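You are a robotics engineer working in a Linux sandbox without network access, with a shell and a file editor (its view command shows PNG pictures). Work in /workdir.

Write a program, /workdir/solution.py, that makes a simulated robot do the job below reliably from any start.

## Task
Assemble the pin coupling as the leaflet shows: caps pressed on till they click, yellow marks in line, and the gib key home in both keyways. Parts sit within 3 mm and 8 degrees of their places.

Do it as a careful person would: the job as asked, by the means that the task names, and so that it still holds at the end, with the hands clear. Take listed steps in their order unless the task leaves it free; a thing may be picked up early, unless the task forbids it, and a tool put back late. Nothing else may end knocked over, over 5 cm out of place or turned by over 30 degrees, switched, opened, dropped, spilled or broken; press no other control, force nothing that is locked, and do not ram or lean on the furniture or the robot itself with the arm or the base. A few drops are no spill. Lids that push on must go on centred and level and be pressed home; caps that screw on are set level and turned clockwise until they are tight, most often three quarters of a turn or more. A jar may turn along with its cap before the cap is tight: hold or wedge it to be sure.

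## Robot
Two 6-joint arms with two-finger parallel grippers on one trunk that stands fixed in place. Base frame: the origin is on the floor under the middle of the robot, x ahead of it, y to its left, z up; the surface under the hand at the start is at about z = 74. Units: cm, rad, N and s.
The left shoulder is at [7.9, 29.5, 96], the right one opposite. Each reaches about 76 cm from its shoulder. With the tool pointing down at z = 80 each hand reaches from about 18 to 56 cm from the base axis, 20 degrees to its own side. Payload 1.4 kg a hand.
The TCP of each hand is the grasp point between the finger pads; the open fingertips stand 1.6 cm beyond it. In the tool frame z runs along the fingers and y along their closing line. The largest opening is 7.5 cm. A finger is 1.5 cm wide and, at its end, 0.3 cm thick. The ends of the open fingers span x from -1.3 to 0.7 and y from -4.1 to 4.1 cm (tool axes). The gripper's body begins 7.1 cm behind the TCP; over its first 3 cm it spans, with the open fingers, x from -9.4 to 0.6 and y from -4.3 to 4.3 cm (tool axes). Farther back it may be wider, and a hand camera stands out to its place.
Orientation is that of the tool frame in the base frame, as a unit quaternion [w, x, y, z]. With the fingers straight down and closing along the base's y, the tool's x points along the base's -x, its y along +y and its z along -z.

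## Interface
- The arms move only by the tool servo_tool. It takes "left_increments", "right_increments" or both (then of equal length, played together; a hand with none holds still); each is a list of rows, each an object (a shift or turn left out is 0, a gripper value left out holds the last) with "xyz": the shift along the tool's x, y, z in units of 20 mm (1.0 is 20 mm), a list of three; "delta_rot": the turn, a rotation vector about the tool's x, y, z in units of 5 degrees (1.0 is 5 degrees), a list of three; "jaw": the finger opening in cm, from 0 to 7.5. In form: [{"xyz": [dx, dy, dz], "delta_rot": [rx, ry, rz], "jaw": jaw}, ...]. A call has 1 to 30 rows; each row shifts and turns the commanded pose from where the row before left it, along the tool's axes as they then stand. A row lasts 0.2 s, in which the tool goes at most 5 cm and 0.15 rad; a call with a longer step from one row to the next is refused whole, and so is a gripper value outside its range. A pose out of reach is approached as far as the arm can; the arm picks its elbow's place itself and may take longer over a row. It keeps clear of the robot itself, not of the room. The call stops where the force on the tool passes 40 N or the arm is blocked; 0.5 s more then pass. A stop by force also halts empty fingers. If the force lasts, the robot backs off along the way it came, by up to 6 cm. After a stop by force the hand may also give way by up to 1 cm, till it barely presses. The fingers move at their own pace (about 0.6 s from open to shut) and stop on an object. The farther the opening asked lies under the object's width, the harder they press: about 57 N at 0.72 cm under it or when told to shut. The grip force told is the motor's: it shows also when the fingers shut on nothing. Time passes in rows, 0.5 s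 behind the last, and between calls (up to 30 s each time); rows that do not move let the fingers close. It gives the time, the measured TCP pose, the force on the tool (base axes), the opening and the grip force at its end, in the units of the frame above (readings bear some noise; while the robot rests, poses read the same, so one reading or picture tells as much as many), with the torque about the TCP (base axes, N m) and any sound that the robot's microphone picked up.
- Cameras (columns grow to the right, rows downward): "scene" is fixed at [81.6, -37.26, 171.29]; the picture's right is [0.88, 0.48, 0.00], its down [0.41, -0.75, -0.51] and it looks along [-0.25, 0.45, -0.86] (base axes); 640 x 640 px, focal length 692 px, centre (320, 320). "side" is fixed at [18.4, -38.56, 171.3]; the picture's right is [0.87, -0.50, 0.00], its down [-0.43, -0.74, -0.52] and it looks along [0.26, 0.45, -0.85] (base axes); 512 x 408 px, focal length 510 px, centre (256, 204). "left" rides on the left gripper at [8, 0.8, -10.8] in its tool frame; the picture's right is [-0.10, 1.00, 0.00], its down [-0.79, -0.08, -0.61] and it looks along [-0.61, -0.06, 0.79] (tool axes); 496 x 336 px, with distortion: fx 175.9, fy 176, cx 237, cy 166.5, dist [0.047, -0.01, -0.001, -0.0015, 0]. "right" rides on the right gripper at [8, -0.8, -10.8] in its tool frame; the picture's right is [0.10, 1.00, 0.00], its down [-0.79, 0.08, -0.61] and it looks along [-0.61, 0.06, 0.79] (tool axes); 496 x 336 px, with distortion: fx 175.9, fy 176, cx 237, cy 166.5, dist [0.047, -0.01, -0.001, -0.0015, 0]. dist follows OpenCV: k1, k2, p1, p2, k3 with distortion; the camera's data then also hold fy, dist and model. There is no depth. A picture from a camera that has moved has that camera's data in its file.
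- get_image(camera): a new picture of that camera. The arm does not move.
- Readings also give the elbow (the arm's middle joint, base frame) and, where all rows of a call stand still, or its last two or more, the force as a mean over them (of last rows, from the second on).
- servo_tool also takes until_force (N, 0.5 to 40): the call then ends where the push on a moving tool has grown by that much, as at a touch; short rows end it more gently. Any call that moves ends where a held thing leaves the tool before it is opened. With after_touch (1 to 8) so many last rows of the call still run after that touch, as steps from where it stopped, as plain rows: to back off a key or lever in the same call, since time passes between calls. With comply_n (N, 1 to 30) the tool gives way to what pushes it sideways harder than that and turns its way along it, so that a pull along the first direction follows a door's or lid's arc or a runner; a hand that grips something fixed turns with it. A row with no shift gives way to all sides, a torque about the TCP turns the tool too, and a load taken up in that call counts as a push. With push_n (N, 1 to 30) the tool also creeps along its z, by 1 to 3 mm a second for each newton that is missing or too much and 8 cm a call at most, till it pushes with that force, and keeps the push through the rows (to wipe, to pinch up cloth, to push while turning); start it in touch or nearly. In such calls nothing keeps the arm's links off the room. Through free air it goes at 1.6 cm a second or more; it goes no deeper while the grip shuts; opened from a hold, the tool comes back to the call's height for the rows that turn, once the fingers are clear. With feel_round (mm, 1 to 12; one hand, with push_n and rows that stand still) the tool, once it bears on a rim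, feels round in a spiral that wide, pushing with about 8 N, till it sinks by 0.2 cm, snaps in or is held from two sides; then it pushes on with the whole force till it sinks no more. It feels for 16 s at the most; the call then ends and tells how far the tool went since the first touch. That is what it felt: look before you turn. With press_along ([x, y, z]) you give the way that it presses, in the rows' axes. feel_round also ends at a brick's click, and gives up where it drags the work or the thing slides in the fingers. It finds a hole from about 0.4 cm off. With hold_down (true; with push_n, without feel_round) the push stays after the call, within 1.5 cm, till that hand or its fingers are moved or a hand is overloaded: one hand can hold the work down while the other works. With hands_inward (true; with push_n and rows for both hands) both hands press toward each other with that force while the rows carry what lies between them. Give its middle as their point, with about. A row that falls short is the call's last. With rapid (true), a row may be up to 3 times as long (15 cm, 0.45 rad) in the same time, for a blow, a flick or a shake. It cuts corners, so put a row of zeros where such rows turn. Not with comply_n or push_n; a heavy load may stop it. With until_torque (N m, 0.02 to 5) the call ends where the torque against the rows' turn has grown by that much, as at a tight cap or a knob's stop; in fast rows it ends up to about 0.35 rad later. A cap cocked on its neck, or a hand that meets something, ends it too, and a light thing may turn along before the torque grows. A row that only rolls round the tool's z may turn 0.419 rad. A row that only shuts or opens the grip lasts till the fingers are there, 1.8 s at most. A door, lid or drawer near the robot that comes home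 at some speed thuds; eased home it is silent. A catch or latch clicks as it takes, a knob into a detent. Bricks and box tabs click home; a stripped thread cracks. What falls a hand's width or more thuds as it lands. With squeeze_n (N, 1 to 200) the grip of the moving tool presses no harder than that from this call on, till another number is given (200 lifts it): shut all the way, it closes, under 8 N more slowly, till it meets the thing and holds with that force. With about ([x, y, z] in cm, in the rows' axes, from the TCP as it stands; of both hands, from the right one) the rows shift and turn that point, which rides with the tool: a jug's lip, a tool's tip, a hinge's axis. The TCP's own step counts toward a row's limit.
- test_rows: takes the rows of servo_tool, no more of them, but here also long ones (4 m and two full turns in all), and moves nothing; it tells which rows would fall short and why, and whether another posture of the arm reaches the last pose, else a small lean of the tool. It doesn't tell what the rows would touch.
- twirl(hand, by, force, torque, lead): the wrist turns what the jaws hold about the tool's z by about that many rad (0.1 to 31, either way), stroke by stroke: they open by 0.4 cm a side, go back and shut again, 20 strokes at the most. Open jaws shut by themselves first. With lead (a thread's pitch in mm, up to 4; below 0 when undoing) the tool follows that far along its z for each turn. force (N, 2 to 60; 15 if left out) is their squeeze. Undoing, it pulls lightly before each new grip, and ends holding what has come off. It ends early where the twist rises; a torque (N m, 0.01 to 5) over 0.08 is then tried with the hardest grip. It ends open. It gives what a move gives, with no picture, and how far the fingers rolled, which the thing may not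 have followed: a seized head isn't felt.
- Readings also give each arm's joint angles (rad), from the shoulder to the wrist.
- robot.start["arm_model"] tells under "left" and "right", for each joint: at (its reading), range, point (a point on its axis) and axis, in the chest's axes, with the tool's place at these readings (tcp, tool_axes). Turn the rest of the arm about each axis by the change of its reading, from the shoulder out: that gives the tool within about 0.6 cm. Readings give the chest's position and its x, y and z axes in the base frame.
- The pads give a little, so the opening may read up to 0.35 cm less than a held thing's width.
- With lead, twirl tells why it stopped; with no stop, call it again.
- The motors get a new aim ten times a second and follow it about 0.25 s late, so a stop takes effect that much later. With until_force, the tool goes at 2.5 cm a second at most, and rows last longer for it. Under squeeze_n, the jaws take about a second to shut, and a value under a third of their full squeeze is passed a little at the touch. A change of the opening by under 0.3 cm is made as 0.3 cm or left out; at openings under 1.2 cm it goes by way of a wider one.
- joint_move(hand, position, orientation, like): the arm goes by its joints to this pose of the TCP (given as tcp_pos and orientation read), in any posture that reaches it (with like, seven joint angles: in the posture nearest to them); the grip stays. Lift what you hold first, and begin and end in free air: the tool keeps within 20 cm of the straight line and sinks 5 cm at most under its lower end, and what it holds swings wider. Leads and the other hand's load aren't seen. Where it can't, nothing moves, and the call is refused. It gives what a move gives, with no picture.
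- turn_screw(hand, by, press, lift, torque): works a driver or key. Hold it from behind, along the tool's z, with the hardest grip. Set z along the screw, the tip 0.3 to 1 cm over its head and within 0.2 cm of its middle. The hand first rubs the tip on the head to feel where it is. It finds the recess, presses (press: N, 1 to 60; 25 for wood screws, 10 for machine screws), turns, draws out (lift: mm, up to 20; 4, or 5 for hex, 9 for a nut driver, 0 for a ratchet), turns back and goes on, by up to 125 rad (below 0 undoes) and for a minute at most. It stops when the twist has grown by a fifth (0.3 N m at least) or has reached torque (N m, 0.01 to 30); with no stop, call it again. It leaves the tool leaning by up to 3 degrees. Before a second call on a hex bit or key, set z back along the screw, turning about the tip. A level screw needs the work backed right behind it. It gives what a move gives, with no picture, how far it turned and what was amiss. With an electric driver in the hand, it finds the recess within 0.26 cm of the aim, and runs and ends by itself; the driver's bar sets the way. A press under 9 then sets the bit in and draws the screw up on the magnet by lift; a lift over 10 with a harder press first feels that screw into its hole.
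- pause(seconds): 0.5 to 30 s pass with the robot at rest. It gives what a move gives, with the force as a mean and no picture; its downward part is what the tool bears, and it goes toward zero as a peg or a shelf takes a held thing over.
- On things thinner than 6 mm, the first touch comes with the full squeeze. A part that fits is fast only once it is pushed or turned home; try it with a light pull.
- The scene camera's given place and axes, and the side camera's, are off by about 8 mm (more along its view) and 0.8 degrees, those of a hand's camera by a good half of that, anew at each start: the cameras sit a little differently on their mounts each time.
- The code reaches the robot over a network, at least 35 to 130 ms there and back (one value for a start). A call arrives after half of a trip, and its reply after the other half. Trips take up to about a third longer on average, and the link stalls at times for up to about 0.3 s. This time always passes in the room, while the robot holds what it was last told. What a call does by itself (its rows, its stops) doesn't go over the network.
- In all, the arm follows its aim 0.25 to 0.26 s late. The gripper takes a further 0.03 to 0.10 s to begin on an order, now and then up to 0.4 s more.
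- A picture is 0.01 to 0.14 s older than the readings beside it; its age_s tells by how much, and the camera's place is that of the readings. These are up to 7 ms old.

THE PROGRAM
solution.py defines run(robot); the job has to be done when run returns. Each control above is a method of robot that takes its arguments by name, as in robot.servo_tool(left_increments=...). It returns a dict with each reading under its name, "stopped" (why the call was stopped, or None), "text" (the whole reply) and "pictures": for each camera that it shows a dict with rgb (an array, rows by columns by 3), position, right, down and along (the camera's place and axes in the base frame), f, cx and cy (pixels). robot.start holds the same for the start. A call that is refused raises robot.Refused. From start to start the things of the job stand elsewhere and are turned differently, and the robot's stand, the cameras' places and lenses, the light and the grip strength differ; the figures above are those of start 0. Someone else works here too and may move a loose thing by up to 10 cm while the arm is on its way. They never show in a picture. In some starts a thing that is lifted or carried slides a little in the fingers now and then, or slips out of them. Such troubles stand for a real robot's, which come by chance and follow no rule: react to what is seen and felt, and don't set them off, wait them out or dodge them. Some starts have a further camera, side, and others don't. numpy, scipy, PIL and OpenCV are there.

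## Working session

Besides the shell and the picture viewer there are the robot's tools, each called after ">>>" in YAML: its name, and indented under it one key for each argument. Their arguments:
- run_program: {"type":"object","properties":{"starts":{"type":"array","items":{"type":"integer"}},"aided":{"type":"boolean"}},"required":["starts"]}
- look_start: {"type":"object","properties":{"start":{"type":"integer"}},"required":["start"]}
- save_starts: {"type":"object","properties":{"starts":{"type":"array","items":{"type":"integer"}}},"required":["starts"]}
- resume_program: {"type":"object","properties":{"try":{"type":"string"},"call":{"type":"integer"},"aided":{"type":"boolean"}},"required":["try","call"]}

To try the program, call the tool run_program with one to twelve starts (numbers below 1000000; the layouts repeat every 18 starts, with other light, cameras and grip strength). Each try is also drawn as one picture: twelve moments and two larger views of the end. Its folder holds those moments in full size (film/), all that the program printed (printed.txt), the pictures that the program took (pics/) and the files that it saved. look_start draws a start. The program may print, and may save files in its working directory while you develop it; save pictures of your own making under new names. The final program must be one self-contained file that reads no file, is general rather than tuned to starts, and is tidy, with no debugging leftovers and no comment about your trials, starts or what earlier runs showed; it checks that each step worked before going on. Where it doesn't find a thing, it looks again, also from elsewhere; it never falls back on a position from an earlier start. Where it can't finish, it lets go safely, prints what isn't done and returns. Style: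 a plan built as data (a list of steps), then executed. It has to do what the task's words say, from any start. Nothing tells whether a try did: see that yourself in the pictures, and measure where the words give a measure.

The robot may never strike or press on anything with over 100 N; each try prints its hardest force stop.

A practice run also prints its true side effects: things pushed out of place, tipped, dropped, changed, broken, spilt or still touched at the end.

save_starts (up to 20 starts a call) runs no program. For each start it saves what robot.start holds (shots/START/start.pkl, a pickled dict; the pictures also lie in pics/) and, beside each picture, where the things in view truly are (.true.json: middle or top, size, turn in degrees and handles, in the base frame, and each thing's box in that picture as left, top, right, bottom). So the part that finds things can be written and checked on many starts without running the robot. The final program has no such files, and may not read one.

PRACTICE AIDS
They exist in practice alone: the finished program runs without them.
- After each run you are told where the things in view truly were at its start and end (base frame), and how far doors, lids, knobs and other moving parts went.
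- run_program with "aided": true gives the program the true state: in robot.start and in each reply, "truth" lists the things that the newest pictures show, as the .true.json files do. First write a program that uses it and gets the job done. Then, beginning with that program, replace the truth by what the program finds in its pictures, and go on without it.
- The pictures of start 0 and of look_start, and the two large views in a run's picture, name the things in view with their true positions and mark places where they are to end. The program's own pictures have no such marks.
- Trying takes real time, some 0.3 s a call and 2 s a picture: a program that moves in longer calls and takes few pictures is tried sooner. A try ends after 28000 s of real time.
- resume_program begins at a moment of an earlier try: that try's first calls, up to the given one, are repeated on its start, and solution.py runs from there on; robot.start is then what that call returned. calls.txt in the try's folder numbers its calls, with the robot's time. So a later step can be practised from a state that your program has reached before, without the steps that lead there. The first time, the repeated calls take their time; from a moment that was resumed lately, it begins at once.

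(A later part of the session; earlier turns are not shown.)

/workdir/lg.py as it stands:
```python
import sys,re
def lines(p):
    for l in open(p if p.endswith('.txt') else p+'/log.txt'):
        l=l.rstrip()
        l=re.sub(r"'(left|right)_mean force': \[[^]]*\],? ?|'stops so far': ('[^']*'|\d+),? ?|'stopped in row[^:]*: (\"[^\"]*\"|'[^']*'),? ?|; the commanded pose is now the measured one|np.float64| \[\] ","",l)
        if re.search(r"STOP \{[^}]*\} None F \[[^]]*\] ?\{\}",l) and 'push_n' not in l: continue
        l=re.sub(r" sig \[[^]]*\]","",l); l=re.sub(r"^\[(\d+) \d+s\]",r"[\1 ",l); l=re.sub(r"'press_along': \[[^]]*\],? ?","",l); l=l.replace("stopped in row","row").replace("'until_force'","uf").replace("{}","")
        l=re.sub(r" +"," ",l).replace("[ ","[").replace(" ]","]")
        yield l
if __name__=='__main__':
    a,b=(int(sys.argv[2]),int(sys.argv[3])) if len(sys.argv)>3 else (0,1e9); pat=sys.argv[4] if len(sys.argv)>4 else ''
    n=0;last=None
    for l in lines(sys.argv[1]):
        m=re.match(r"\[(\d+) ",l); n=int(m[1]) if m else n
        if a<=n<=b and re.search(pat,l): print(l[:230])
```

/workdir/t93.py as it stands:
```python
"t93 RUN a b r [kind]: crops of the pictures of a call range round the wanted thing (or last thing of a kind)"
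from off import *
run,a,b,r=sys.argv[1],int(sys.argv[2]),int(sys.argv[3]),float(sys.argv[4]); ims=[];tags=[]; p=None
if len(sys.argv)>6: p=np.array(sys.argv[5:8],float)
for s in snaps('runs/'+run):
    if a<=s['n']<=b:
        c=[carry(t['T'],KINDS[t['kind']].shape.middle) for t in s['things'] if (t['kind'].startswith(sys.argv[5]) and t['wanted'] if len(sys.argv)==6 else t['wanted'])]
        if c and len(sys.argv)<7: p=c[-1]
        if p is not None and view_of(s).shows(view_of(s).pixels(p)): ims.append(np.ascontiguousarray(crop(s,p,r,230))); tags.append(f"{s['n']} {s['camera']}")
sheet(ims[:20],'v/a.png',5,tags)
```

View /workdir/v/a1.png

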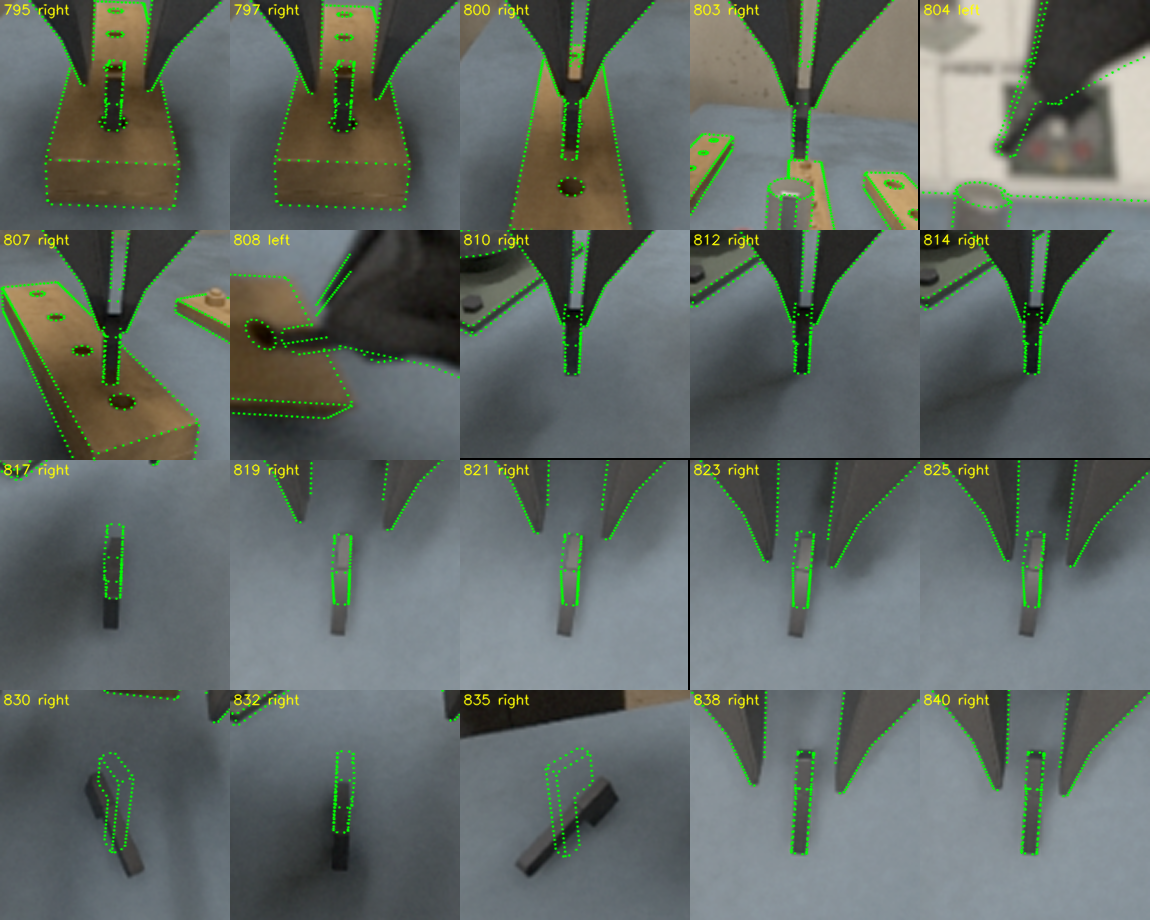

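```bash
cd /workdir && python3 -W ignore t93.py 027_start173 955 1000 4 gib && cp v/a.png v/a1.png; sed -n 110,490p p/72_search.py
```

```text
class Volume:
    """The space round a point over some ground: how surely pictures show a part's colour there, and the room that it has."""

    def __init__(self, search, kind, point, ground):
        self.kind, self.point, self.ground, self.step = kind, point, ground, 0.07 * (1 + kind.shape.radius)
        self.corner = np.r_[point[:2] - 22 * self.step, ground - 0.3]
        grid = self.corner + self.step * np.moveaxis(np.mgrid[:45, :45, :24], 0, -1)
        self.votes = search.votes(kind, grid.reshape(-1, 45, 3)).reshape(grid.shape[:3])
        self.gaps = search.gaps(grid.reshape(-1, 3)).reshape(grid.shape[:3])
        self.points = np.vstack([kind.shape.skin, kind.shape.core[:len(kind.shape.skin)]]) - kind.shape.middle

    def fill(self, middles, turns, leaning=False):
        """How well the part fills what the pictures show, up to 1, for some places of its middle and turns."""
        at = np.moveaxis(middles[:, None] + self.points @ turns.transpose(0, 2, 1) - self.corner, -1, 0) / self.step
        gap = map_coordinates(self.gaps, at, order=1, cval=4).min(1)
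        return map_coordinates(self.votes, at, order=1, cval=-1).mean(1) - np.maximum(-0.1 - gap, 0) - leaning * np.maximum(gap, 0)

    def placed(self, rows):
        """The middles and turns for rows of x, y, roll, tilt and yaw."""
        turns = Rotation.from_euler("zyz", rows[:, 2:], degrees=True).as_matrix()
        return np.c_[rows[:, :2], self.ground + ((self.kind.shape.middle - self.kind.shape.corners) @ turns[:, 2].T).max(0)], turns

    def climb(self, start, spread, tries):
        """The row about a start that fills best."""
        rng, fine = np.random.default_rng(0), np.minimum(spread, (0.5, 0.5, 0, 12, 25))
        rows = start + rng.normal(size=(tries, 5)) * spread
        for share in (0.6, 0.35, 0.2, 0.1, 0):
            best = rows[np.argsort(-self.fill(*self.placed(rows), spread[3] > 0))[:12]]
            rows = np.vstack([best, np.repeat(best, 12, 0) + share * fine * rng.normal(size=(144, 5))])
        return best[0]

    def poses(self):
        """The best poses for each way to rest or to lean, with either end ahead."""
        kind, wide = self.kind, 0.4 * self.kind.shape.radius + 0.2
        for roll, tilt, leaning in product(kind.rolls, kind.rests, (0, 1) if self.gaps[11:-11, 11:-11, 3:].min() < 0.5 else (0,)):
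            rows = [self.climb(np.r_[self.point[:2], roll, tilt, 0], (wide, wide, 0, 20 * leaning, 180 * bool(tilt % 180 or leaning)), 1200)]
            if tilt % 180 and not kind.two_way:
                other_end = np.r_[rows[0][:3], 180 - rows[0][3] if leaning else tilt, rows[0][4] + 180]
                rows.append(self.climb(other_end, (0.4, 0.4, 0, 8 * leaning, 8), 200))
            for middle, R in zip(*self.placed(np.array(rows))):
                yield pose(middle - R @ kind.shape.middle, R)


class Search:
    """Finds what is missing from the scene in some pictures. A thing that is in question counts as missing."""

    def __init__(self, scene, views, in_question=None):
        self.scene, self.thing, self.masks = scene, in_question, {}
        self.views = [view for view in views if not view.amiss] or views

    @property
    def known(self):
        return [thing for thing in self.scene.things if thing is not self.thing]

    def blockers(self, view, kind, T):
        return self.scene.blockers(view, kind.shape, T, self.thing)

    def gaps(self, points):
        """How far each of some points is from the known things."""
        middle = points.mean(0)
        reach = norm(points - middle, axis=1).max() + 4
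        return np.min([np.full(len(points), 4.0)] + [thing.kind.shape.distance(carry(inv(thing.T), points))
                      for thing in self.known if norm(thing.middle - middle) < thing.kind.shape.radius + reach], axis=0)

    def can_rest(self, kind, T):
        """Whether such a thing at T is on the table, keeps out of the known things, and has one to lean on if it leans.
        What seems to lie along the table's edge or the leaflet's foot is that edge."""
        core, margin = carry(T, kind.shape.core), -1.5 if kind.colour in VIVID else 0 if is_upright(T) else 1
        if not is_upright(T) and any(LEAFLET.shape.distance(carry(inv(sheet.T), core)).max() < 2 for sheet in self.scene.all(LEAFLET)):
            return False
        return self.scene.inland(core.mean(0)) > margin and -0.3 < self.gaps(core).min() < (math.inf if lies_flat(kind, T) else 0.9)

    def cover(self, view, things, robot=False):
        """The mask of some things, and of the robot."""
        key = view, robot, self.scene.belief.stamp, *things
        if key not in self.masks:
            placed = [(thing.kind.shape, thing.T) for thing in things] + view.robot_shapes() * robot
            self.masks = dict(list(self.masks.items())[-60:] + [(key, view.paint(placed, 2) * np.int16(ONE))])
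        return self.masks[key]

    def unexplained(self, view, uv):
        """How surely some pixels show something that isn't known yet."""
        return view.read(view.colours["any"], uv) * (1 - view.read(self.cover(view, self.scene.things, True), uv))

    def alike(self, view, kind):
        """The mask of the known things on which a kind's colour shows."""
        return self.cover(view, [thing for thing in self.known if kind.colour in thing.kind.shows])

    def votes(self, kind, points):
        """How surely the nearest pictures show an unknown thing of a kind's colour at some rows of points, from -1 to 1."""
        middle, votes = points.mean((0, 1)), np.zeros(points.shape[:2])
        views = sorted((view for view in self.views if view.shows(view.pixels(middle))), key=lambda view: -view.scale(middle))[:6]
        for view in views:
            uv, reach = view.pixels(points), norm(points - middle, axis=2).max()
            vote = (2 * view.read(view.colours[kind.colour], uv) - 1) * (1 - view.read(self.alike(view, kind), uv)) * view.shows(uv)
            behind = view.read(self.cover(view, self.known, True), uv) * vote != 0
            vote[behind] *= view.sees(points[behind], [(shape, T) for shape, T in self.scene.placed(self.thing) + view.robot_shapes()
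                                                       if shape.may_hide(T, view.eye, middle, reach)])
            votes += vote * view.scale(middle) / sum(view.scale(middle) for view in views)
        return votes

    def spots(self, view, colour, covers, thinnest, thickest):
        """The middles of patches of a colour, beside some things, whose half widths lie in a range."""
        mask = (view.colours[colour] - self.cover(view, covers, True) > ONE / 2).astype(np.uint8)
        _, labels, stats, _ = cv2.connectedComponentsWithStats(1 - mask, connectivity=4)
        depth = cv2.distanceTransform(mask | (stats[labels, 4] < 300), cv2.DIST_L2, 5)
        depth = cv2.GaussianBlur(depth, (0, 0), 0.8)
        uv = np.argwhere((depth >= cv2.dilate(depth, np.ones((7, 7)))) & (depth > 1))[:, ::-1]
        found, around = [], np.linspace(0, 2 * math.pi, 24, endpoint=False)
        for u, v in sorted(uv, key=lambda at: -depth[at[1], at[0]]):
            p = view.on_plane((u, v), TABLE + 1)[0]
            half = depth[v, u] / view.scale(p)
            rim = (u, v) + (2 * depth[v, u] + 3) * np.c_[np.cos(around), np.sin(around)]
            if (self.scene.inland(p) > -1.5 * (colour in VIVID) and thinnest < half < thickest
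                    and view.read(view.colours[colour], rim).min() < 0.3
                    and all(math.hypot(u - a, v - b) > 2.5 * depth[b, a] for a, b in found)):
                found.append((u, v))
                yield np.array([u, v], float), half

    def merit(self, view, kind, T, fit=None):
        """How well a picture bears out such a thing at T, from about 0 to 2, and how much that counts."""
        shape, shown = kind.shape, view.shown(fit) if fit else T
        blockers = self.blockers(view, kind, T)
        line = view.outline(shape, T, blockers, 2.0, shown)
        core = view.pixels(carry(shown, shape.core[view.sees(carry(T, shape.core), blockers)]))
        if len(line.uv) < 8 or len(core) < 15:
            return 0.0, 0.0
        share = {name: view.read(colour, core).mean() for name, colour in view.colours.items()}
        fill = ramp(max(share["any"], share["dull"] * (kind is KEY)), 0.1, 0.7) * ramp(share[kind.colour], 0.05, 0.35)
        hull = cv2.convexHull(view.pixels(carry(shown, shape.corners)).astype(np.float32))[:, 0]
        rim = np.vstack([hull + s * (np.roll(hull, 1, 0) - hull) for s in (0.17, 0.5, 0.83)])
        lengths = np.tile(norm(np.roll(hull, 1, 0) - hull, axis=1), 3)
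        out = np.tile(unit(hull - np.roll(hull, 1, 0))[:, ::-1] * (1, -1), (3, 1))
        halo = self.unexplained(view, rim + 3 * out) @ lengths / lengths.sum()
        if kind.colour == "grey":
            warmth, around = (view.read(view.colours["warmth"], uv) for uv in (core, rim + 4 * out))
            warmer = ramp(np.median(warmth) - max(np.percentile(around, 35), -0.04), 0.04, 0.13)
            fill = max(fill, warmer * ramp(share["any"] - share["grey"], 0.5, 0.1)) * ramp(3 * share["red"] + share["tan"], 0.7, 0.3)
        edges = min(view.agreement(line, blur=0.6) / shape.contrast, 1.05)
        merit = edges + fill * (1 - view.read(self.alike(view, kind), core).mean() * ramp(edges, 0.42, 0.2)) - halo
        if kind.mark and view.sees(carry(T, [kind.mark]), blockers)[0]:
            merit += 0.5 * (view.read(view.colours["tan"], view.pixels(carry(shown, kind.mark) + np.c_[disc(0.3, 0.3), np.zeros(5)])).max() - 1)
        for z, up, holed in kind.ends:
            face = np.vstack([0.55 * unit(disc(1.5, 1)[[0, 1, 2, 3, 5, 6, 7, 8]]), disc(0.25, 0.125)]) @ np.eye(2, 3) + z * Z
            wide = up * unit(carry(inv(shown), view.eye) - z * Z)[2] * view.scale(T[:3, 3])
            if wide > 2 and view.sees(carry(T, face), blockers).all():
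                ring, middle = np.split(view.read(view.tones, view.pixels(carry(shown, face)))[:, 0], [8])
                merit -= 0.55 * ramp(wide, 2, 4.5) * abs(ramp(1 - middle.min() / np.median(ring), 0.18, 0.42) - holed)
        return merit, line.share * len(core) / len(shape.core) * min(view.scale(T[:3, 3]) / 6, 2) ** 2

    def joint_merit(self, kind, T):
        """The mean merit of a pose in all pictures."""
        merits = []
        for view in self.views:
            line = view.outline(kind.shape, T, self.blockers(view, kind, T), 2.5)
            at = view.sweep(T, line, spread_of(0.12, 0.12, 0.12, 0, 0, 0))[0] if len(line.uv) >= 8 else None
            merits.append((0.0, 0.0) if at is None else self.merit(view, kind, at))
        merits, weights = np.array(merits).T
        return merits @ weights / (weights.sum() + 0.03)

    def fitted(self, kind, T, spread, source=None):
        """The mean merit and closeness of a thing fitted near T in each picture, and its pose in the best picture with
        that picture. If T was found in one of them, the other cameras may be off from that one."""
        found = [(0.03, 0.0, 0.0, T, None)]
        for view in self.views:
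            apart = 2 * spread_in(inv(T) @ source.frame.T, source.frame.doubt(view.frame)) if source else 0
            fit = view.fit(kind.shape, T, spread + apart, self.blockers(view, kind, T))
            if fit:
                merit, weight = self.merit(view, kind, fit.T, fit)
                found.append((weight, merit, view.closeness(fit.line), fit.T, view))
        weights, merits, closeness = np.array([entry[:3] for entry in found]).T
        return merits @ weights / weights.sum(), closeness @ weights / weights.sum(), *found[np.argmax(weights * merits)][3:]

    def guesses(self, view, kind, uv, tilt, roll=0):
        """The poses of such a thing, resting at a tilt and roll, whose edges suit a spot best."""
        ranked, height = [], carry(resting(kind, np.zeros(3), 0, roll, tilt, 0), kind.shape.middle)[2]
        for ground in self.scene.grounds(view, uv, height) if kind.holds else [TABLE]:
            for yaw in range(0, 360, 10 if kind.mark else 20) if tilt % 180 or kind.mark else [0]:
                T = resting(kind, view.on_plane(uv, ground + height)[0], ground, roll, tilt, yaw)
                line = view.outline(kind.shape, T, self.blockers(view, kind, T), 3.0)
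                if len(line.uv) >= 6:
                    T, score = view.sweep(T, line, level_spread(T, 0.25 * kind.shape.radius + 0.2, 0))
                    ranked.append((score * line.share ** 0.3, T))
        fits = [view.fit(kind.shape, T, level_spread(T, 0.4, 6), self.blockers(view, kind, T))
                for _, T in sorted(ranked, key=first)[-8 if kind.mark else -3:]]
        rated = [(self.merit(view, kind, fit.T, fit)[0], fit.T) for fit in fits if fit and self.can_rest(kind, fit.T)]
        return [T for merit, T in rated if merit > max([DOUBTFUL_MERIT] + [other - 0.2 for other, _ in rated])]

    def standing(self, view, kind, uv):
        """The upright pose for a spot that all pictures bear out best: their merit, the kind, the pose and the picture."""
        return max([(self.fitted(kind, T, SNUG, view)[0], kind, T, view) for T in self.guesses(view, kind, uv, 0)],
                   key=first, default=NOTHING)

    def anyhow(self, view, kind, uv, rivals):
        """A list of the same for a part that may also lie or lean, with some rival poses and their pictures."""
        rays = {ground: np.array([view.on_plane(uv + disc(2, 2), ground + height) for height in (0.2, 0.5, 0.9, 1.4)])
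                for ground in self.scene.grounds(view, uv, 0.6)}
        volumes = [Volume(self, kind, ray.mean((0, 1)), ground) for ground, ray in rays.items() if np.max(self.votes(kind, ray)) > LEAST_FILL]

        def fill(T):
            return max(volume.fill(carry(T, [kind.shape.middle]), T[None, :3, :3])[0] for volume in volumes)

        poses = [T for volume in volumes for T in volume.poses() if self.can_rest(kind, T) and fill(T) > LEAST_FILL]
        if not poses:
            return []
        fullest = max(poses, key=fill)
        middle, sources = carry(fullest, kind.shape.middle), sorted(self.views, key=lambda other: -self.merit(other, kind, fullest)[1])[:3]
        poses = [(T, sources[0]) for T in poses] + [(T, source) for source, tilt, roll in product(sources, kind.rests, kind.rolls) if tilt
                                                    for T in self.guesses(source, kind, source.pixels(middle), tilt, roll)]
        poses = rivals + [entry for entry in poses if fill(entry[0]) > fill(fullest) - 0.2]
        merits, closeness = np.array([self.fitted(kind, T, SNUG, source)[:2] for T, source in poses]).T
        merits += CLOSE_WORTH * closeness + [min(fill(T) - fill(fullest), 0) - rarity(kind, T) for T, _ in poses]
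        return [(merit - CLOSE_WORTH * closeness[merits.argmax()], kind, *entry) for merit, entry in zip(merits, poses)]

    def centred(self, kind, point):
        """The middle of what shows a kind's colour round a point."""
        offsets = disc(2.4, 0.2) @ np.eye(2, 3)
        weights = (np.maximum(self.votes(kind, point + offsets[None])[0], 0) + 1e-3) * np.exp(-(offsets ** 2).sum(1) / 3)
        return point + weights @ offsets / weights.sum()

    def refitted(self, kind, T):
        """The same as standing gives, for a pose that was found before."""
        merit, _, T, view = self.fitted(kind, T, level_spread(T, 0.4, 3))
        return merit, kind, T, view

    def explain(self, view, uv, kinds, former=NOTHING):
        """Adds the thing that accounts best for a spot, if one does, and returns it. Unless that is sure, more is tried."""
        uprights = [kind for kind in kinds if 0 in kind.rests]
        best = merit, kind, T, _ = max([NOTHING] + [self.standing(view, kind, uv) for kind in uprights], key=first)
        if merit < DOUBTFUL_MERIT < former[0]:
            best = merit, kind, T, view = former
            uv = view.pixels(carry(T, kind.shape.middle))
        if DOUBTFUL_MERIT < merit < SURE_MERIT:
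            for other in sorted((other for other in self.views if other is not view), key=lambda other: self.merit(other, kind, T)[1])[-2:]:
                best = max([best] + [self.standing(other, each, other.pixels(carry(T, kind.shape.middle))) for each in uprights], key=first)
        unsure = best[0] < SURE_MERIT or best[1] is CENTRING or self.scene.upset
        found = [entry for kind in kinds if unsure and not kind.mark for entry in self.anyhow(view, kind, uv, [best[2:]] * (kind is best[1]))]
        merit, kind, T, view = max(found + [best] * all(entry[1] is not best[1] for entry in found),
                                   key=lambda entry: entry[0] - THIN_WORTH * (entry[1] is KEY and entry[0] < SURE_MERIT))
        denied = kind and any(norm(carry(T, kind.shape.middle) - point) < 1.5 for point in self.scene.empty)
        if kind and merit > (FAIR_MERIT if denied else LEAST_MERIT if is_upright(T) else DOUBTFUL_MERIT):
            thing = self.admit(kind, T, level_spread(T, 1.5, 6, *(() if lies_flat(kind, T) else (7, 0.25))), merit, view)
            thing.checked = not self.scene.upset and all(entry[2][2, 2] > 0.99 for entry in found if entry[0] > merit - 0.2)
            return thing
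        return None

    def admit(self, kind, T, spread, merit, source=None):
        """Adds a thing. One that lies is held to where it was found, since its highlights would draw a loose fit aside."""
        thing = self.scene.add(kind, T, spread)
        thing.merit = merit
        if not is_upright(T):
            found = level_spread(T, 1 / source.scale(thing.middle), 3, 2, 0.12)
            self.scene.belief.absorb(thing.rates_from(source.frame), np.linalg.inv(found), np.zeros(6))
        for view in sorted(self.views, key=lambda other: other is not source):
            self.scene.sight(view, thing, level_spread(T, 0.1, 6) if view is source else None)
        return thing

    def find(self, kinds, thinnest, thickest, colour="any"):
        """Looks for some kinds of things on the table or, by their colour, also on other things."""
        for view in self.views if self.scene.lacks(kinds) else ():
            def covers():
                return [thing for thing in self.scene.things if colour in ("any", *thing.kind.shows)]

            for uv, half in list(self.spots(view, colour, covers(), thinnest, thickest)):
                if self.scene.lacks(kinds) and view.read(self.cover(view, covers(), True), uv + disc(4, 1)).mean() < 0.8:
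                    patch = uv + disc(math.ceil(half * view.scale(view.on_plane(uv, TABLE)[0])), 1)
                    self.explain(view, uv, [kind for kind in kinds if view.read(view.colours[kind.colour], patch).mean() > 0.25])

    def find_table(self):
        """Finds the table's ends, and the leaflet as the place of its size where no picture shows the table."""
        bare = np.zeros(GRID.shape[:2], np.float32)
        for view in self.views:
            uv = view.pixels(GRID)
            bare = np.maximum(bare, view.shows(uv) * (1 - view.read(view.colours["any"], uv)))
        top = cv2.morphologyEx(np.uint8(bare > 0.8), cv2.MORPH_OPEN, np.ones((3, 3))) > 0
        wide = GRID[0, top.sum(0) > 12, 1]
        self.scene.ends, self.scene.bare = (wide.min() + 1, wide.max() - 1), GRID[bare > 0.8]
        self.scene.edge = cv2.convexHull(np.float32(GRID[top][:, :2]))
        match, T = best_match(-bare, (6, 6, 21.2), (4.5, 7.5, 24), range(-99, 100, 3))
        if match > 0.5:
            self.admit(LEAFLET, T, level_spread(T, 1.5, 2), SURE_MERIT)

    def wood_map(self):
        """For each point of the GRID, how surely the pictures show unknown wood just over it, from -1 to 1."""
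        votes, weights = 0.0, 1.0
        for view in self.views:
            uv = view.pixels(GRID + 1.1 * Z)
            free = view.shows(uv) * (1 - view.read(self.cover(view, self.scene.things, True), uv))
            weight = free * (view.f[0] / norm(GRID - view.eye, axis=-1)) ** 2
            votes, weights = votes + weight * (2 * view.read(view.colours["tan"], uv) - 1), weights + weight
        return (votes / weights).astype(np.float32)

    def find_racks(self):
        """Finds where the missing racks stand, and then which is which."""
        kinds, places = self.scene.lacks(RACKS), []
        for rack in self.scene.all(*kinds):
            self.scene.forget(rack)
        plan = self.wood_map()
        for _ in kinds:
            match, T = best_match(plan, (0, 9.5, 2.4), (0, 12.5, 4.0), range(0, 180, 3))
            plan[(abs(carry(inv(T), GRID)[..., :2]) < (10.5, 3.2)).all(-1)] = 0
            places += [T] * bool(match > 0.6)
        fits = [{kind: max((self.fitted(kind, T @ V, level_spread(T, 0.6, 3)) for V in (pose(), spun(math.pi))), key=first) for kind in kinds}
                for T in places]
        order = max(permutations(kinds, len(places)), key=lambda order: sum(fit[kind][0] for fit, kind in zip(fits, order)))
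        for fit, kind in zip(fits, order):
            merit, _, T, view = fit[kind]
            if merit > GOOD_MERIT:
                rack = self.admit(kind, T, level_spread(T, 0.6, 2), merit, view)
                if kind is KEY_RACK and self.hollowness(rack, kind.sockets[0][0]) > self.hollowness(rack, -kind.sockets[0][0]):
                    rack.rebase(spun(math.pi))

    def hollowness(self, rack, x):
        """How much darker than its surroundings a wide hole would be at a place along a rack."""
        ring, shades = np.array([spin[:3, 0] for spin in SPINS]), []
        points = np.vstack([0.8 * ring, 1.45 * ring]) + (x, 0, rack.kind.shape.corners[:, 2].max())
        for view in self.views:
            if rack in view.seen and view.sees(carry(rack.T, points), self.scene.blockers(view, rack.kind.shape, rack.T, rack)).all():
                inside, around = np.split(view.read(view.tones, view.pixels(carry(view.shown(view.seen[rack]), points)))[:, 0], 2)
                shades.append(1 - np.median(inside) / np.median(around))
        return np.median(shades) if shades else 0.25

    def best_of(self, kind, places):
        return max([(self.joint_merit(kind, place.T), place) for place in places], key=first, default=(0.0, None))

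    def find_at(self, kind, choices):
        """Looks for parts of a kind, for one in each of some lists of places."""
        for merit, place in sorted((self.best_of(kind, places) for places in choices), key=first, reverse=True):
            spread = (0.25, 12, 2 + deg(place.lean) / 6, 0.03) if kind is KEY else (0.25, 3, 0.15, 0.03)
            if merit > DOUBTFUL_MERIT and self.scene.lacks([kind]):
                merit, _, T, view = self.fitted(kind, place.T, level_spread(place.T, *spread))
                if merit > GOOD_MERIT:
                    thing = self.admit(kind, T, level_spread(T, *spread), merit, view)
                    thing.depth, thing.checked = place.depth, bool(place.rims)
                    if place.parent.kind in RACKS and not kind.keyed:
                        thing.reset(place.local, level_spread(place.T, 0.06, *spread[1:]), place.parent)

    def find_in_racks(self, kind):
        sockets = [socket for socket in sockets_for(self.scene, kind) if not socket.lean or self.joint_merit(kind, socket.T) > 0.35]
        turns = TURNS[::4] if kind.keyed else [0]
        self.find_at(kind, [[place for angle in turns for place in socket.turned(angle).leanings()] for socket in sockets])

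    def find_on_plate(self, kind):
        """Tries each place on the lower half's plate for a standing part, whose colour doesn't show against it."""
        for base in self.scene.all(BASE) if self.scene.lacks([kind]) else ():
            seats = [Seat(base, pose((x, y, PLATE_TOP))) for x, y in product(np.arange(-5.75, 6, 0.5), repeat=2)]
            self.find_at(kind, [[seat for seat in seats if self.can_rest(kind, seat.T)]])

    def worth(self):
        """The mean merit in the pictures of the thing in question, and how much that counts."""
        thing = self.thing
        merits, weights = np.array([self.merit(view, thing.kind, thing.T, view.seen.get(thing)) for view in self.views]).T
        return merits @ weights / (weights.sum() + 1e-6), weights.sum()

    def review(self, things):
        """Forgets those of some things that the pictures show not to be there."""
        for thing in things:
            merit, weight = Search(self.scene, self.views, thing).worth()
            if weight > 0.3 and merit < POOR_MERIT:
                self.scene.forget(thing)
            elif weight > 0.3:
                thing.merit = merit

    def find_all(self):
        self.review([thing for thing in self.scene.things if thing.state == "loose" or thing.kind in RACKS])
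        for kind, seat in self.scene.begun:
            if self.scene.lacks([kind]) and not set(self.scene.near(carry(seat.T, kind.shape.middle), 2.5)) & set(self.scene.all(kind)):
                self.find_at(kind, [[seat] + seat.heights()])
        self.find([BASE, UPPER], 2, 9)
        if not self.scene.all(LEAFLET):
            self.find_table()
        self.find_racks()
        for kind in self.scene.lacks(PARTS):
            self.find_in_racks(kind)
        self.scene.weed()
        self.find([SHAFT, CENTRING, PIN, BUFFER, CAP, *self.scene.lacks([WASHER, KEY])], 0.2, 2)
        for kind in PARTS[1:]:
            self.find([kind], 0.25, 2, kind.colour)
        self.find_on_plate(PIN)
        self.review([thing for thing in self.scene.things if thing.state == "loose" and not thing.is_sure])
        self.scene.weed()
```

View /workdir/v/a1.png

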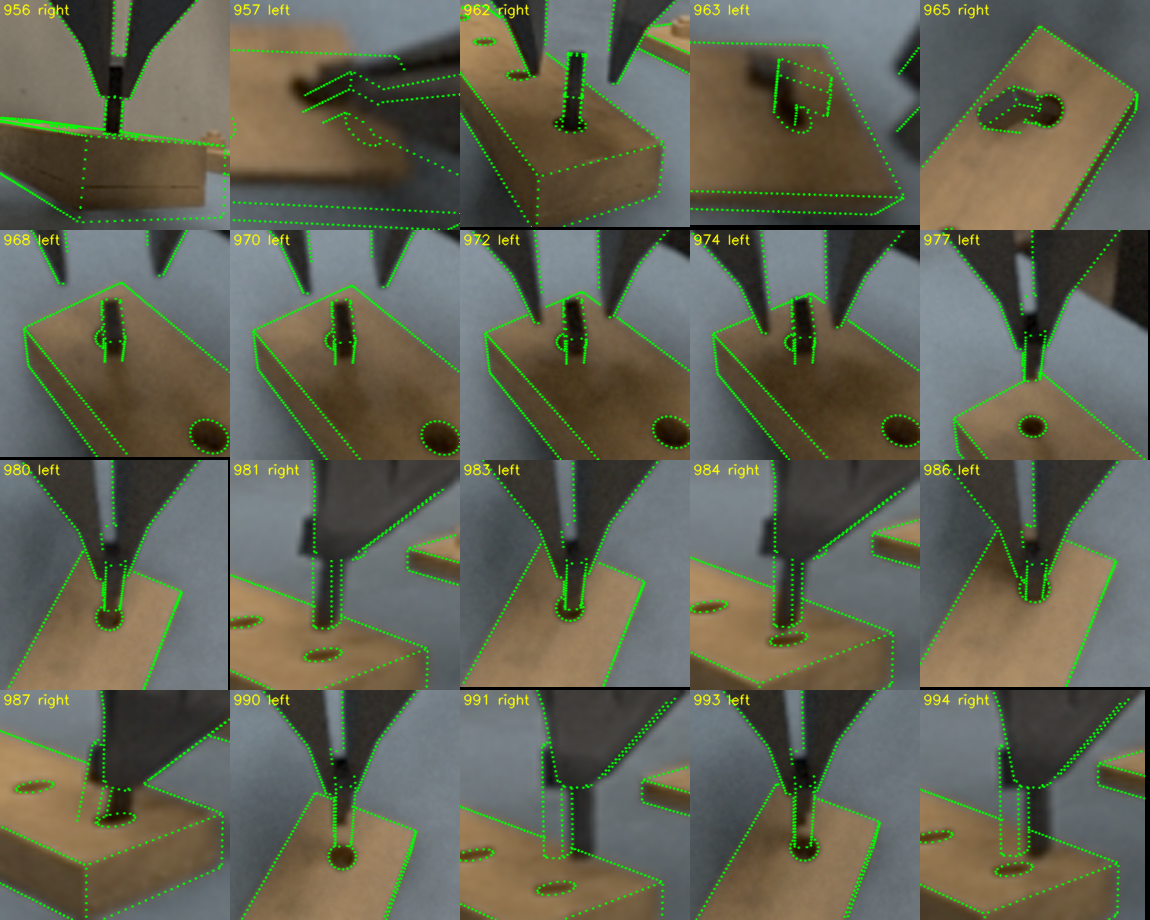

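```bash
cd /workdir && cat t125.py && ls runs/027_start173/*.pkl runs/027_start178/*.pkl runs/027_start179/*.pkl | grep state | tr '\n' ' ' && cat p/74_room.py | sed -n 1,75p
```

```text
"t125 RUN STATEFILE upto: go on from a saved state with the present code on the recorded replies"
import sys,rp,io,pickle,traceback
from off import np,source
run,state,upto=sys.argv[1],sys.argv[2],int(sys.argv[3]); n0=int(state.split('_')[1])
ns=rp.replay('runs/'+run,upto,quiet=False,src=source(['rec','log']))
rob=ns['ROBOT']; ns['DEV']['robot']=rob
while rob.n<n0: pickle.load(rob.f); rob.n+=1
worker,done=ns['load_state'](open('runs/'+run+'/'+state,'rb'))
class Stop(BaseException): pass
nx=rob.next
def next_(w,k):
    try: return nx(w,k)
    except rp.End: raise Stop()
rob.next=next_
try:
    for step in ns['PLAN']: ns['carry_out'](worker,step,done)
except Stop: print('ended',rob.n)
runs/027_start173/state_124_pin3.pkl runs/027_start173/state_150_pin4.pkl runs/027_start173/state_182_washer1.pkl runs/027_start173/state_210_washer2.pkl runs/027_start173/state_242_washer3.pkl runs/027_start173/state_26_centringpiece.pkl runs/027_start173/state_277_washer4.pkl runs/027_start173/state_311_buffer1.pkl runs/027_start173/state_341_buffer2.pkl runs/027_start173/state_374_buffer3.pkl runs/027_start173/state_405_buffer4.pkl runs/027_start173/state_467_cap1.pkl runs/027_start173/state_500_cap2.pkl runs/027_start173/state_528_cap3.pkl runs/027_start173/state_581_cap4.pkl runs/027_start173/state_622_upperhalf.pkl runs/027_start173/state_65_pin1.pkl runs/027_start173/state_695_shaft.pkl runs/027_start173/state_756_gibkey.pkl runs/027_start173/state_98_pin2.pkl runs/027_start178/state_116_pin3.pkl runs/027_start178/state_142_pin4.pkl runs/027_start178/state_175_washer1.pkl runs/027_start178/state_206_washer2.pkl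 runs/027_start178/state_234_washer3.pkl runs/027_start178/state_24_centringpiece.pkl runs/027_start178/state_258_washer4.pkl runs/027_start178/state_285_buffer1.pkl runs/027_start178/state_316_buffer2.pkl runs/027_start178/state_350_buffer3.pkl runs/027_start178/state_391_buffer4.pkl runs/027_start178/state_446_cap1.pkl runs/027_start178/state_480_cap2.pkl runs/027_start178/state_546_cap3.pkl runs/027_start178/state_55_pin1.pkl runs/027_start178/state_576_cap4.pkl runs/027_start178/state_85_pin2.pkl runs/027_start179/state_126_pin3.pkl runs/027_start179/state_158_pin4.pkl runs/027_start179/state_186_washer1.pkl runs/027_start179/state_228_washer2.pkl runs/027_start179/state_260_washer3.pkl runs/027_start179/state_294_washer4.pkl runs/027_start179/state_29_centringpiece.pkl runs/027_start179/state_323_buffer1.pkl runs/027_start179/state_370_buffer2.pkl runs/027_start179/state_405_buffer3.pkl runs/027_start179/state_445_buffer4.pkl runs/027_start179/state_479_cap1.pkl runs/027_start179/state_62_pin1.pkl runs/027_start179/state_95_pin2.pkl 

# ---------------------------------------------------------------- room to move in

STAND = Shape(block((-20, 17.8), (-44, 44), (0, 87)), block((-20, 11), (-36, 36), (0, 130)))
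ARM_GAP = 5.0       # between the balls of the two arms
TRAVEL_GAP = 1.5    # round a travelling hand
SAFE_HEIGHT = TABLE + 8.5     # over all loose things, wherever they may be
CARES = (1.0, 0.5, 0.1)       # shares of the usual room round the hand and its joints, to be tried in turn


class Room:
    """What the hands have to keep clear of, as it stands now."""

    def __init__(self, scene, but=None, care=1.0):
        placed = [(STAND, pose())] + [(thing.kind.shape, thing.T) for thing in scene.things
                                      if thing is not but and thing.state != "held"]
        self.shapes = [(shape, inv(T)) for shape, T in placed]
        self.middles = np.array([carry(T, shape.middle) for shape, T in placed])
        self.radii = np.array([shape.radius for shape, _ in placed])
        self.right_end, self.left_end = scene.ends
        self.need = care * hand_skin()[:, 4]

    def gap(self, points, need):
        """The least room to spare, up to 3 cm, round points that each need some."""
        _, y, z = points.T
        gap = min(3.0, (np.minimum(z - TABLE, np.minimum(self.left_end - y, y - self.right_end)) - need).min())
        near = cdist(self.middles, points) < self.radii[:, None] + need + gap
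        for i in np.flatnonzero(near.any(1)):
            shape, back = self.shapes[i]
            gap = min(gap, (shape.distance(carry(back, points[near[i]])) - (need + 0 * y)[near[i]]).min())
        return gap

    def hand_gap(self, T, width):
        return self.gap(carry(T, hand_points(width)), self.need)


def hand_points(width):
    return hand_skin()[:, :3] + np.outer(hand_skin()[:, 3] * width / 2, Y)


def balls_gap(ours, theirs):
    return min((cdist(a[:, :3], b[:, :3]) - a[:, 3:] - b[:, 3]).min() for a, b in zip(ours, theirs))


def balls_at(hand, *poses):
    return np.concatenate([hand.balls(angles_of(hand.side, T)) for T in poses], axis=1)


def straight(side, start, end, step):
    """The joint angles along a straight move."""
    shift, spin = end[:3, 3] - start[:3, 3], turn_of(start[:3, :3].T @ end[:3, :3])
    n = max(1, math.ceil(norm(shift) / step), math.ceil(norm(spin) / 0.1))
    return [angles_of(side, pose(start[:3, 3] + s * shift, start[:3, :3] @ turn(s * spin))) for s in np.arange(1, n + 1) / n]


def raised(hand, T, height):
    """A pose lifted to at least that height, and drawn toward the shoulder as far as it then has to be."""
    inward = unit((root_of(hand.side) - T[:3, 3]) * (1, 1, 0))
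    for back in (0, 1, 2, 4, 7, 11, -3, -6) if height > T[2, 3] else ():
        lifted = shifted(T, (height - T[2, 3]) * Z + back * inward)
        if hand.leeway_at(angles_of(hand.side, lifted)) > 0.02:
            return lifted
    return raised(hand, T, height - 2) if height > T[2, 3] else T


def paced(side, corners):
    """A way through joint angles, its corners rounded and cut into rows that start and end gently."""
    corners = [q for a, b in zip(corners, corners[1:]) for q in np.linspace(a, b, 4)[:-1]] + [corners[-1]]
    for _ in range(2):
        corners = [corners[0]] + [a + s * (b - a) for a, b in zip(corners, corners[1:]) for s in (0.25, 0.75)] + [corners[-1]]
    poses = [chain(side, q)[0] for q in corners]
    steps = [twist_of(inv(a) @ b) for a, b in zip(poses, poses[1:])]
    gone = np.cumsum([0] + [max(norm(d[:3]) / 3.6, norm(d[3:]) / 0.12) + 1e-6 for d in steps])
    pace = np.cumsum([0.5] + [1] * max(0, math.ceil(gone[-1] - 1.4)) + [0.6, 0.3])
```

```bash
cd /workdir && python3 -W ignore lg.py runs/027_start178 470 660 | cut -c1-200 | uniq | head -50; python3 -W ignore lg.py runs/027_start179 470 520 | cut -c1-200 | uniq | head -40
```

```text
[472 obs off [1.55 -0.51 0.15] lean 3.5 low:0.82/1 pin:0.84/0 cap:0.71/0 | low:0.69/2 cap:0.57/1
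[472 insert -> True {'feel': False}
[473 STOP {'push_n': 25, } None F [-1.9 0.8 25.3]{'heard': 'snap'}
[476 obs off [3.21 -1.32 1.52] lean 2.1 low:0.83/1 pin:0.50/3 cap:0.70/3 | low:0.70/2 pin:0.46/0 cap:0.58/2
[480 obs off [0.06 0.02 -0.74] lean 0.0 low:0.83/1 cap:0.79/1 | low:0.69/2 cap:0.75/1
[480 judge 1.8 [1.83, 1.75] at [0.04 0.04 -0.74] lean 0
[480 STEP cap 2
[480 PICK cap [29.81 -27.38 74.01] right tilt 25 head 60 open 3.0 cost 1.0
[482 confirm [29.82 -27.2 74.01] rate/sur (0.87, 0.1)
[484 confirm [29.81 -27.2 74.02] rate/sur (0.85, 0.9)
[489 picked w 1.51 grip err mm/deg [-0.02 -0. -0.55 -0. -0.16 0.27]
[491 PUT cap [48.14 1.11 81.79] (0.6,) pin
[493 forget cap [43.42 -15.18 85.39]
[493 TROUBLE the cap left the fingers
[504 FOUND ('cap', array([40.94, -19.47, 74.55]), 'axis', array([0., -0., -1.]), 1.62, [0.9, 0.86, None])
[504 SEARCHED [('lower ', [46, 4], 1.7), ('upper ', [57, -8], 1.8), ('leafle', [69, 2], 1.7), ('pin ra', [33, 31], 1.9), ('washer', [42, 29], 2.0), ('key ra', [51, 30], 1.9), ('gib ke', [50, 24], 1.1)
[510 forget cap [40.95 -19.47 75.1]
[510 INSPECTED ('cap', array([40.92, -19.45, 74.56]), 'axis', array([-0., -0., -1.]), 1.82, [0.94, 0.94, 0.96])
[510 PICK cap [29.3 -31.36 74.03] right tilt 25 head -60 open 3.0 cost 0.9
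[512 confirm [29.35 -31.56 74.04] rate/sur (0.91, 0.3)
[514 confirm [29.36 -31.53 74.04] rate/sur (0.82, 0.7)
[519 picked w 1.51 grip err mm/deg [0.15 0. -0.06 0. 0.07 0.12]
[521 PUT cap [48.18 1.13 81.78] (0.6,) pin
[523 watch from [0.28 30.17 17.16] right tilt 24 head 74
[525 obs off [1.32 -1.02 23.45] lean 0.6 low:0.82/4 pin:0.79/1 cap:0.59/0 | low:0.78/1 cap:0.53/4
[528 obs off [0.38 -1.47 10.86] lean 0.8 low:0.82/4 pin:0.64/0 cap:0.48/0 | low:0.79/2 cap:0.52/1
[531 obs off [-0.19 -0.52 10.52] lean 0.7 low:0.82/3 pin:0.68/0 cap:0.45/0 | low:0.80/1 cap:0.48/1
[532 STOP {uf: 8.0} row 6 (right hand): force F [1.9 2.3 0.3]
[534 obs off [0.14 1.09 3.98] lean 0.9 low:0.82/4 pin:0.58/0 cap:0.66/0 | low:0.79/2 pin:0.41/0 cap:0.36/1
[535 STOP {'push_n': 12.0, 'feel_round': 3} row 5 (right hand): it sank and bears again, or is held from two sides F [2.1 1.7 2.5]{'the right tool went since the first touch': [0.02, 0.0, -0.46], 'hea
[537 obs off [0.39 1.37 -0.68] lean 1.9 low:0.82/4 pin:0.89/0 cap:0.68/0 | low:0.79/2 cap:0.50/0
[537 insert -> True {'feel': False}
[538 STOP {'push_n': 25, } None F [-0.9 -2. 21.6]
[541 obs off [1.1 3.12 -0.63] lean 2.0 low:0.81/3 pin:0.68/0 cap:0.64/1 | low:0.79/2 cap:0.49/0
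[546 obs off [-0.09 0.28 -0.69] lean 0.0 low:0.81/4 cap:0.86/1 | low:0.79/1 cap:0.70/2
[546 judge 1.89 [1.92, 1.73] at [0.24 0.15 -0.69] lean 1
[546 STEP cap 3
[546 PICK cap [34.6 -37.99 74.] right tilt 25 head -15 open 3.0 cost 0.9
[548 confirm [34.58 -37.73 74.02] rate/sur (0.85, 0.3)
[550 confirm [34.54 -37.72 74.02] rate/sur (0.86, 0.5)
[555 picked w 1.49 grip err mm/deg [-0.62 0. 0.13 -0. 0.14 -0.34]
[557 PUT cap [43.39 5.91 81.88] (0.6,) pin
[560 watch from [7.94 29.17 17.03] right tilt 26 head 46
[562 obs off [-0.81 0.18 25.56] lean 0.3 low:0.78/3 pin:0.78/1 cap:0.75/0 | low:0.74/1 pin:0.25/1 cap:0.29/3
[565 obs off [0.38 -0.49 14.19] lean 0.2 low:0.79/2 pin:0.67/1 cap:0.75/1 | low:0.66/5 cap:0.37/0
[566 STOP {uf: 8.0} row 9 (right hand): force F [4. 3.9 1.1]
[568 obs off [1. 1.62 -0.22] lean 1.1 low:0.81/2 pin:0.92/2 cap:0.75/0 | low:0.70/3 cap:0.54/1
[568 insert -> True {'feel': False}
[569 STOP {'push_n': 25, } None F [-3. -3.9 22.4]{'heard': 'snap'}
[572 obs off [3.7 4.4 -1.19] lean 1.0 low:0.78/2 pin:0.38/1 cap:0.67/1 | low:0.70/2 cap:0.28/0
[471 obs off [0.01 -0.39 13.37] lean 1.1 low:0.76/1 pin:0.76/3 buf:0.51/1 | low:0.69/1 buf:0.76/1
[471 insert -> True {'feel': False}
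[472 STOP {'push_n': 20, } None F [-2.8 -2.1 17.1]
[475 obs off [-0.57 -0.49 0.08] lean 0.6 low:0.77/1 pin:0.50/3 buf:0.63/1 | low:0.68/1 buf:0.51/2
[479 obs off [-0.13 -0.02 -0.45] lean 0.1 low:0.76/0 pin:0.70/2 buf:0.74/0 | low:0.68/1 pin:0.37/1 buf:0.64/0
[479 judge 1.71 [1.73, 1.65] at [-0.13 0.04 -0.45] lean 0
[479 STEP cap 1
[479 PICK cap [60.15 -0.42 73.93] left tilt 40 head -30 open 3.0 cost 1.9
[482 confirm [60.21 -0.43 73.9] rate/sur (0.85, 0.5)
[484 confirm [60.23 -0.45 73.89] rate/sur (0.82, 0.3)
[489 picked w 1.5 grip err mm/deg [-2.66 0. 0.48 -0. 0.16 -0.54]
[491 PUT cap [53.52 -3.59 81.78] (0.6,) pin
[493 watch from [0.52 -32.9 10.89] left tilt 42 head -29
[495 obs off [-1.68 -4.43 22.78] lean 0.9 low:0.70/5 pin:0.51/1 cap:0.66/1 | low:0.75/1 pin:0.28/0 cap:0.60/0
[498 obs off [1.03 3.35 14.54] lean 1.5 low:0.72/3 pin:0.50/1 cap:0.62/0 | low:0.76/1 cap:0.51/0
[501 obs off [-0.32 1.76 10.35] lean 0.9 low:0.75/3 pin:0.47/1 cap:0.58/0 | low:0.76/2 cap:0.47/0
[504 obs off [0.95 -1.25 13.17] lean 0.6 low:0.70/3 pin:0.44/1 cap:0.69/0 | low:0.76/1 cap:0.57/0
[507 obs off [-1.01 -0.4 9.03] lean 0.6 low:0.73/3 pin:0.42/0 cap:0.58/0 | low:0.76/1 cap:0.35/0
[508 STOP {uf: 8.0} row 8 (left hand): force F [-5.6 4.2 4.5]
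[510 obs off [3.13 -1.36 12.92] lean 1.3 low:0.71/1 pin:0.38/3 cap:0.61/8 | low:0.77/1
[511 STOP {uf: 13.0} row 9 (left hand): force F [-4.6 4.2 5.]
[513 obs off [4.66 -3.38 12.87] lean 0.5 low:0.72/1 cap:0.64/5 | low:0.77/1 pin:0.33/0
[513 insert -> False {'feel': False}
[514 TROUBLE no room to put the cap in as it is held
[515 STOP {uf: 8.0} row 5 (left hand): force F [-6.3 4.7 2.1]
[515 forget cap [54.23 -4.03 83.52]
```

```bash
cd /workdir && python3 -W ignore lg.py runs/027_start178 573 660 | cut -c1-330 | uniq | head -40; cat runs/027_start178/printed.txt | tail -5; grep -n "cap" runs/027_start178/log.txt | sed -n 1,12p | cut -c1-250; python3 -W ignore t93.py 027_start179 480 515 3.2 cap && cp v/a.png v/a1.png
```

```text
[576 obs off [0.3 0.36 -1.07] lean 0.0 low:0.78/2 cap:0.87/1 | low:0.72/2 cap:0.68/5
[576 judge 1.89 [1.93, 1.69] at [0.44 0.03 -1.08] lean 2
[576 STEP cap 4
[601 SEARCHED [('lower ', [46, 4], 1.7), ('upper ', [57, -8], 1.8), ('leafle', [69, 2], 1.7), ('pin ra', [33, 31], 2.0), ('washer', [42, 29], 2.0), ('key ra', [51, 30], 1.9), ('gib ke', [50, 24], 1.7), ('shaft', [57, 45], 1.6), ('
[627 SEARCHED [('lower ', [46, 4], 1.7), ('upper ', [57, -8], 1.8), ('leafle', [69, 2], 1.7), ('pin ra', [33, 31], 1.9), ('washer', [42, 29], 2.0), ('key ra', [51, 30], 1.9), ('gib ke', [50, 24], 1.4), ('shaft', [57, 45], 1.5), ('
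[653 SEARCHED [('lower ', [46, 4], 1.7), ('upper ', [57, -8], 1.8), ('leafle', [69, 2], 1.7), ('pin ra', [33, 31], 2.0), ('washer', [42, 29], 2.0), ('key ra', [51, 30], 1.9), ('gib ke', [50, 24], 1.4), ('shaft', [57, 45], 1.6), ('
the cap left the fingers
no cap can be found or reached
Not done: cap 4, upper half, shaft, gib key
1:[24 30s] SEARCHED [('lower ', [46, 4], 1.7), ('upper ', [57, -8], 1.8), ('leafle', [69, 2], 1.7), ('pin ra', [33, 31], 1.8), ('washer', [42, 29], 1.9), ('key ra', [51, 30], 1.8), ('washer', [42, 22], 1.5), ('washer', [42, 26], 1.4), ('washer', [42,
226:[446 437s] STEP cap 1
227:[446 437s] PICK cap [32.78 -7.94 74.02]  left tilt 25 head -60 open 3.0 cost 0.9
231:[458 452s] PUT cap [48.2   5.96 81.79] (0.6,) pin
233:[462 459s]   obs off [-0.27  0.8  26.27] lean 0.9  sig [0.33 0.24 0.18] low:0.82/1 pin:0.69/0 cap:0.77/1 | low:0.62/3 pin:0.36/0 cap:0.58/4
234:[465 460s]   obs off [-0.2   0.19 10.17] lean 0.9  sig [0.25 0.17 0.16] low:0.83/1 pin:0.67/1 cap:0.69/1 | low:0.67/3 cap:0.65/3
236:[468 463s]   obs off [ 1.02 -0.51  3.94] lean 1.3  sig [0.25 0.15 0.18] low:0.83/1 pin:0.44/0 cap:0.67/0 | low:0.71/1 pin:0.45/1 cap:0.37/0
238:[472 481s]   obs off [ 1.55 -0.51  0.15] lean 3.5  sig [0.24 0.16 0.17] low:0.82/1 pin:0.84/0 cap:0.71/0 | low:0.69/2 cap:0.57/1
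241:[476 484s]   obs off [ 3.21 -1.32  1.52] lean 2.1  sig [0.26 0.2  0.17] low:0.83/1 pin:0.50/3 cap:0.70/3 | low:0.70/2 pin:0.46/0 cap:0.58/2
242:[480 487s]   obs off [ 0.06  0.02 -0.74] lean 0.0  sig [0.2  0.18 0.16] low:0.83/1 cap:0.79/1 | low:0.69/2 cap:0.75/1
244:[480 487s] STEP cap 2
245:[480 487s] PICK cap [ 29.81 -27.38  74.01]  right tilt 25 head 60 open 3.0 cost 1.0
```

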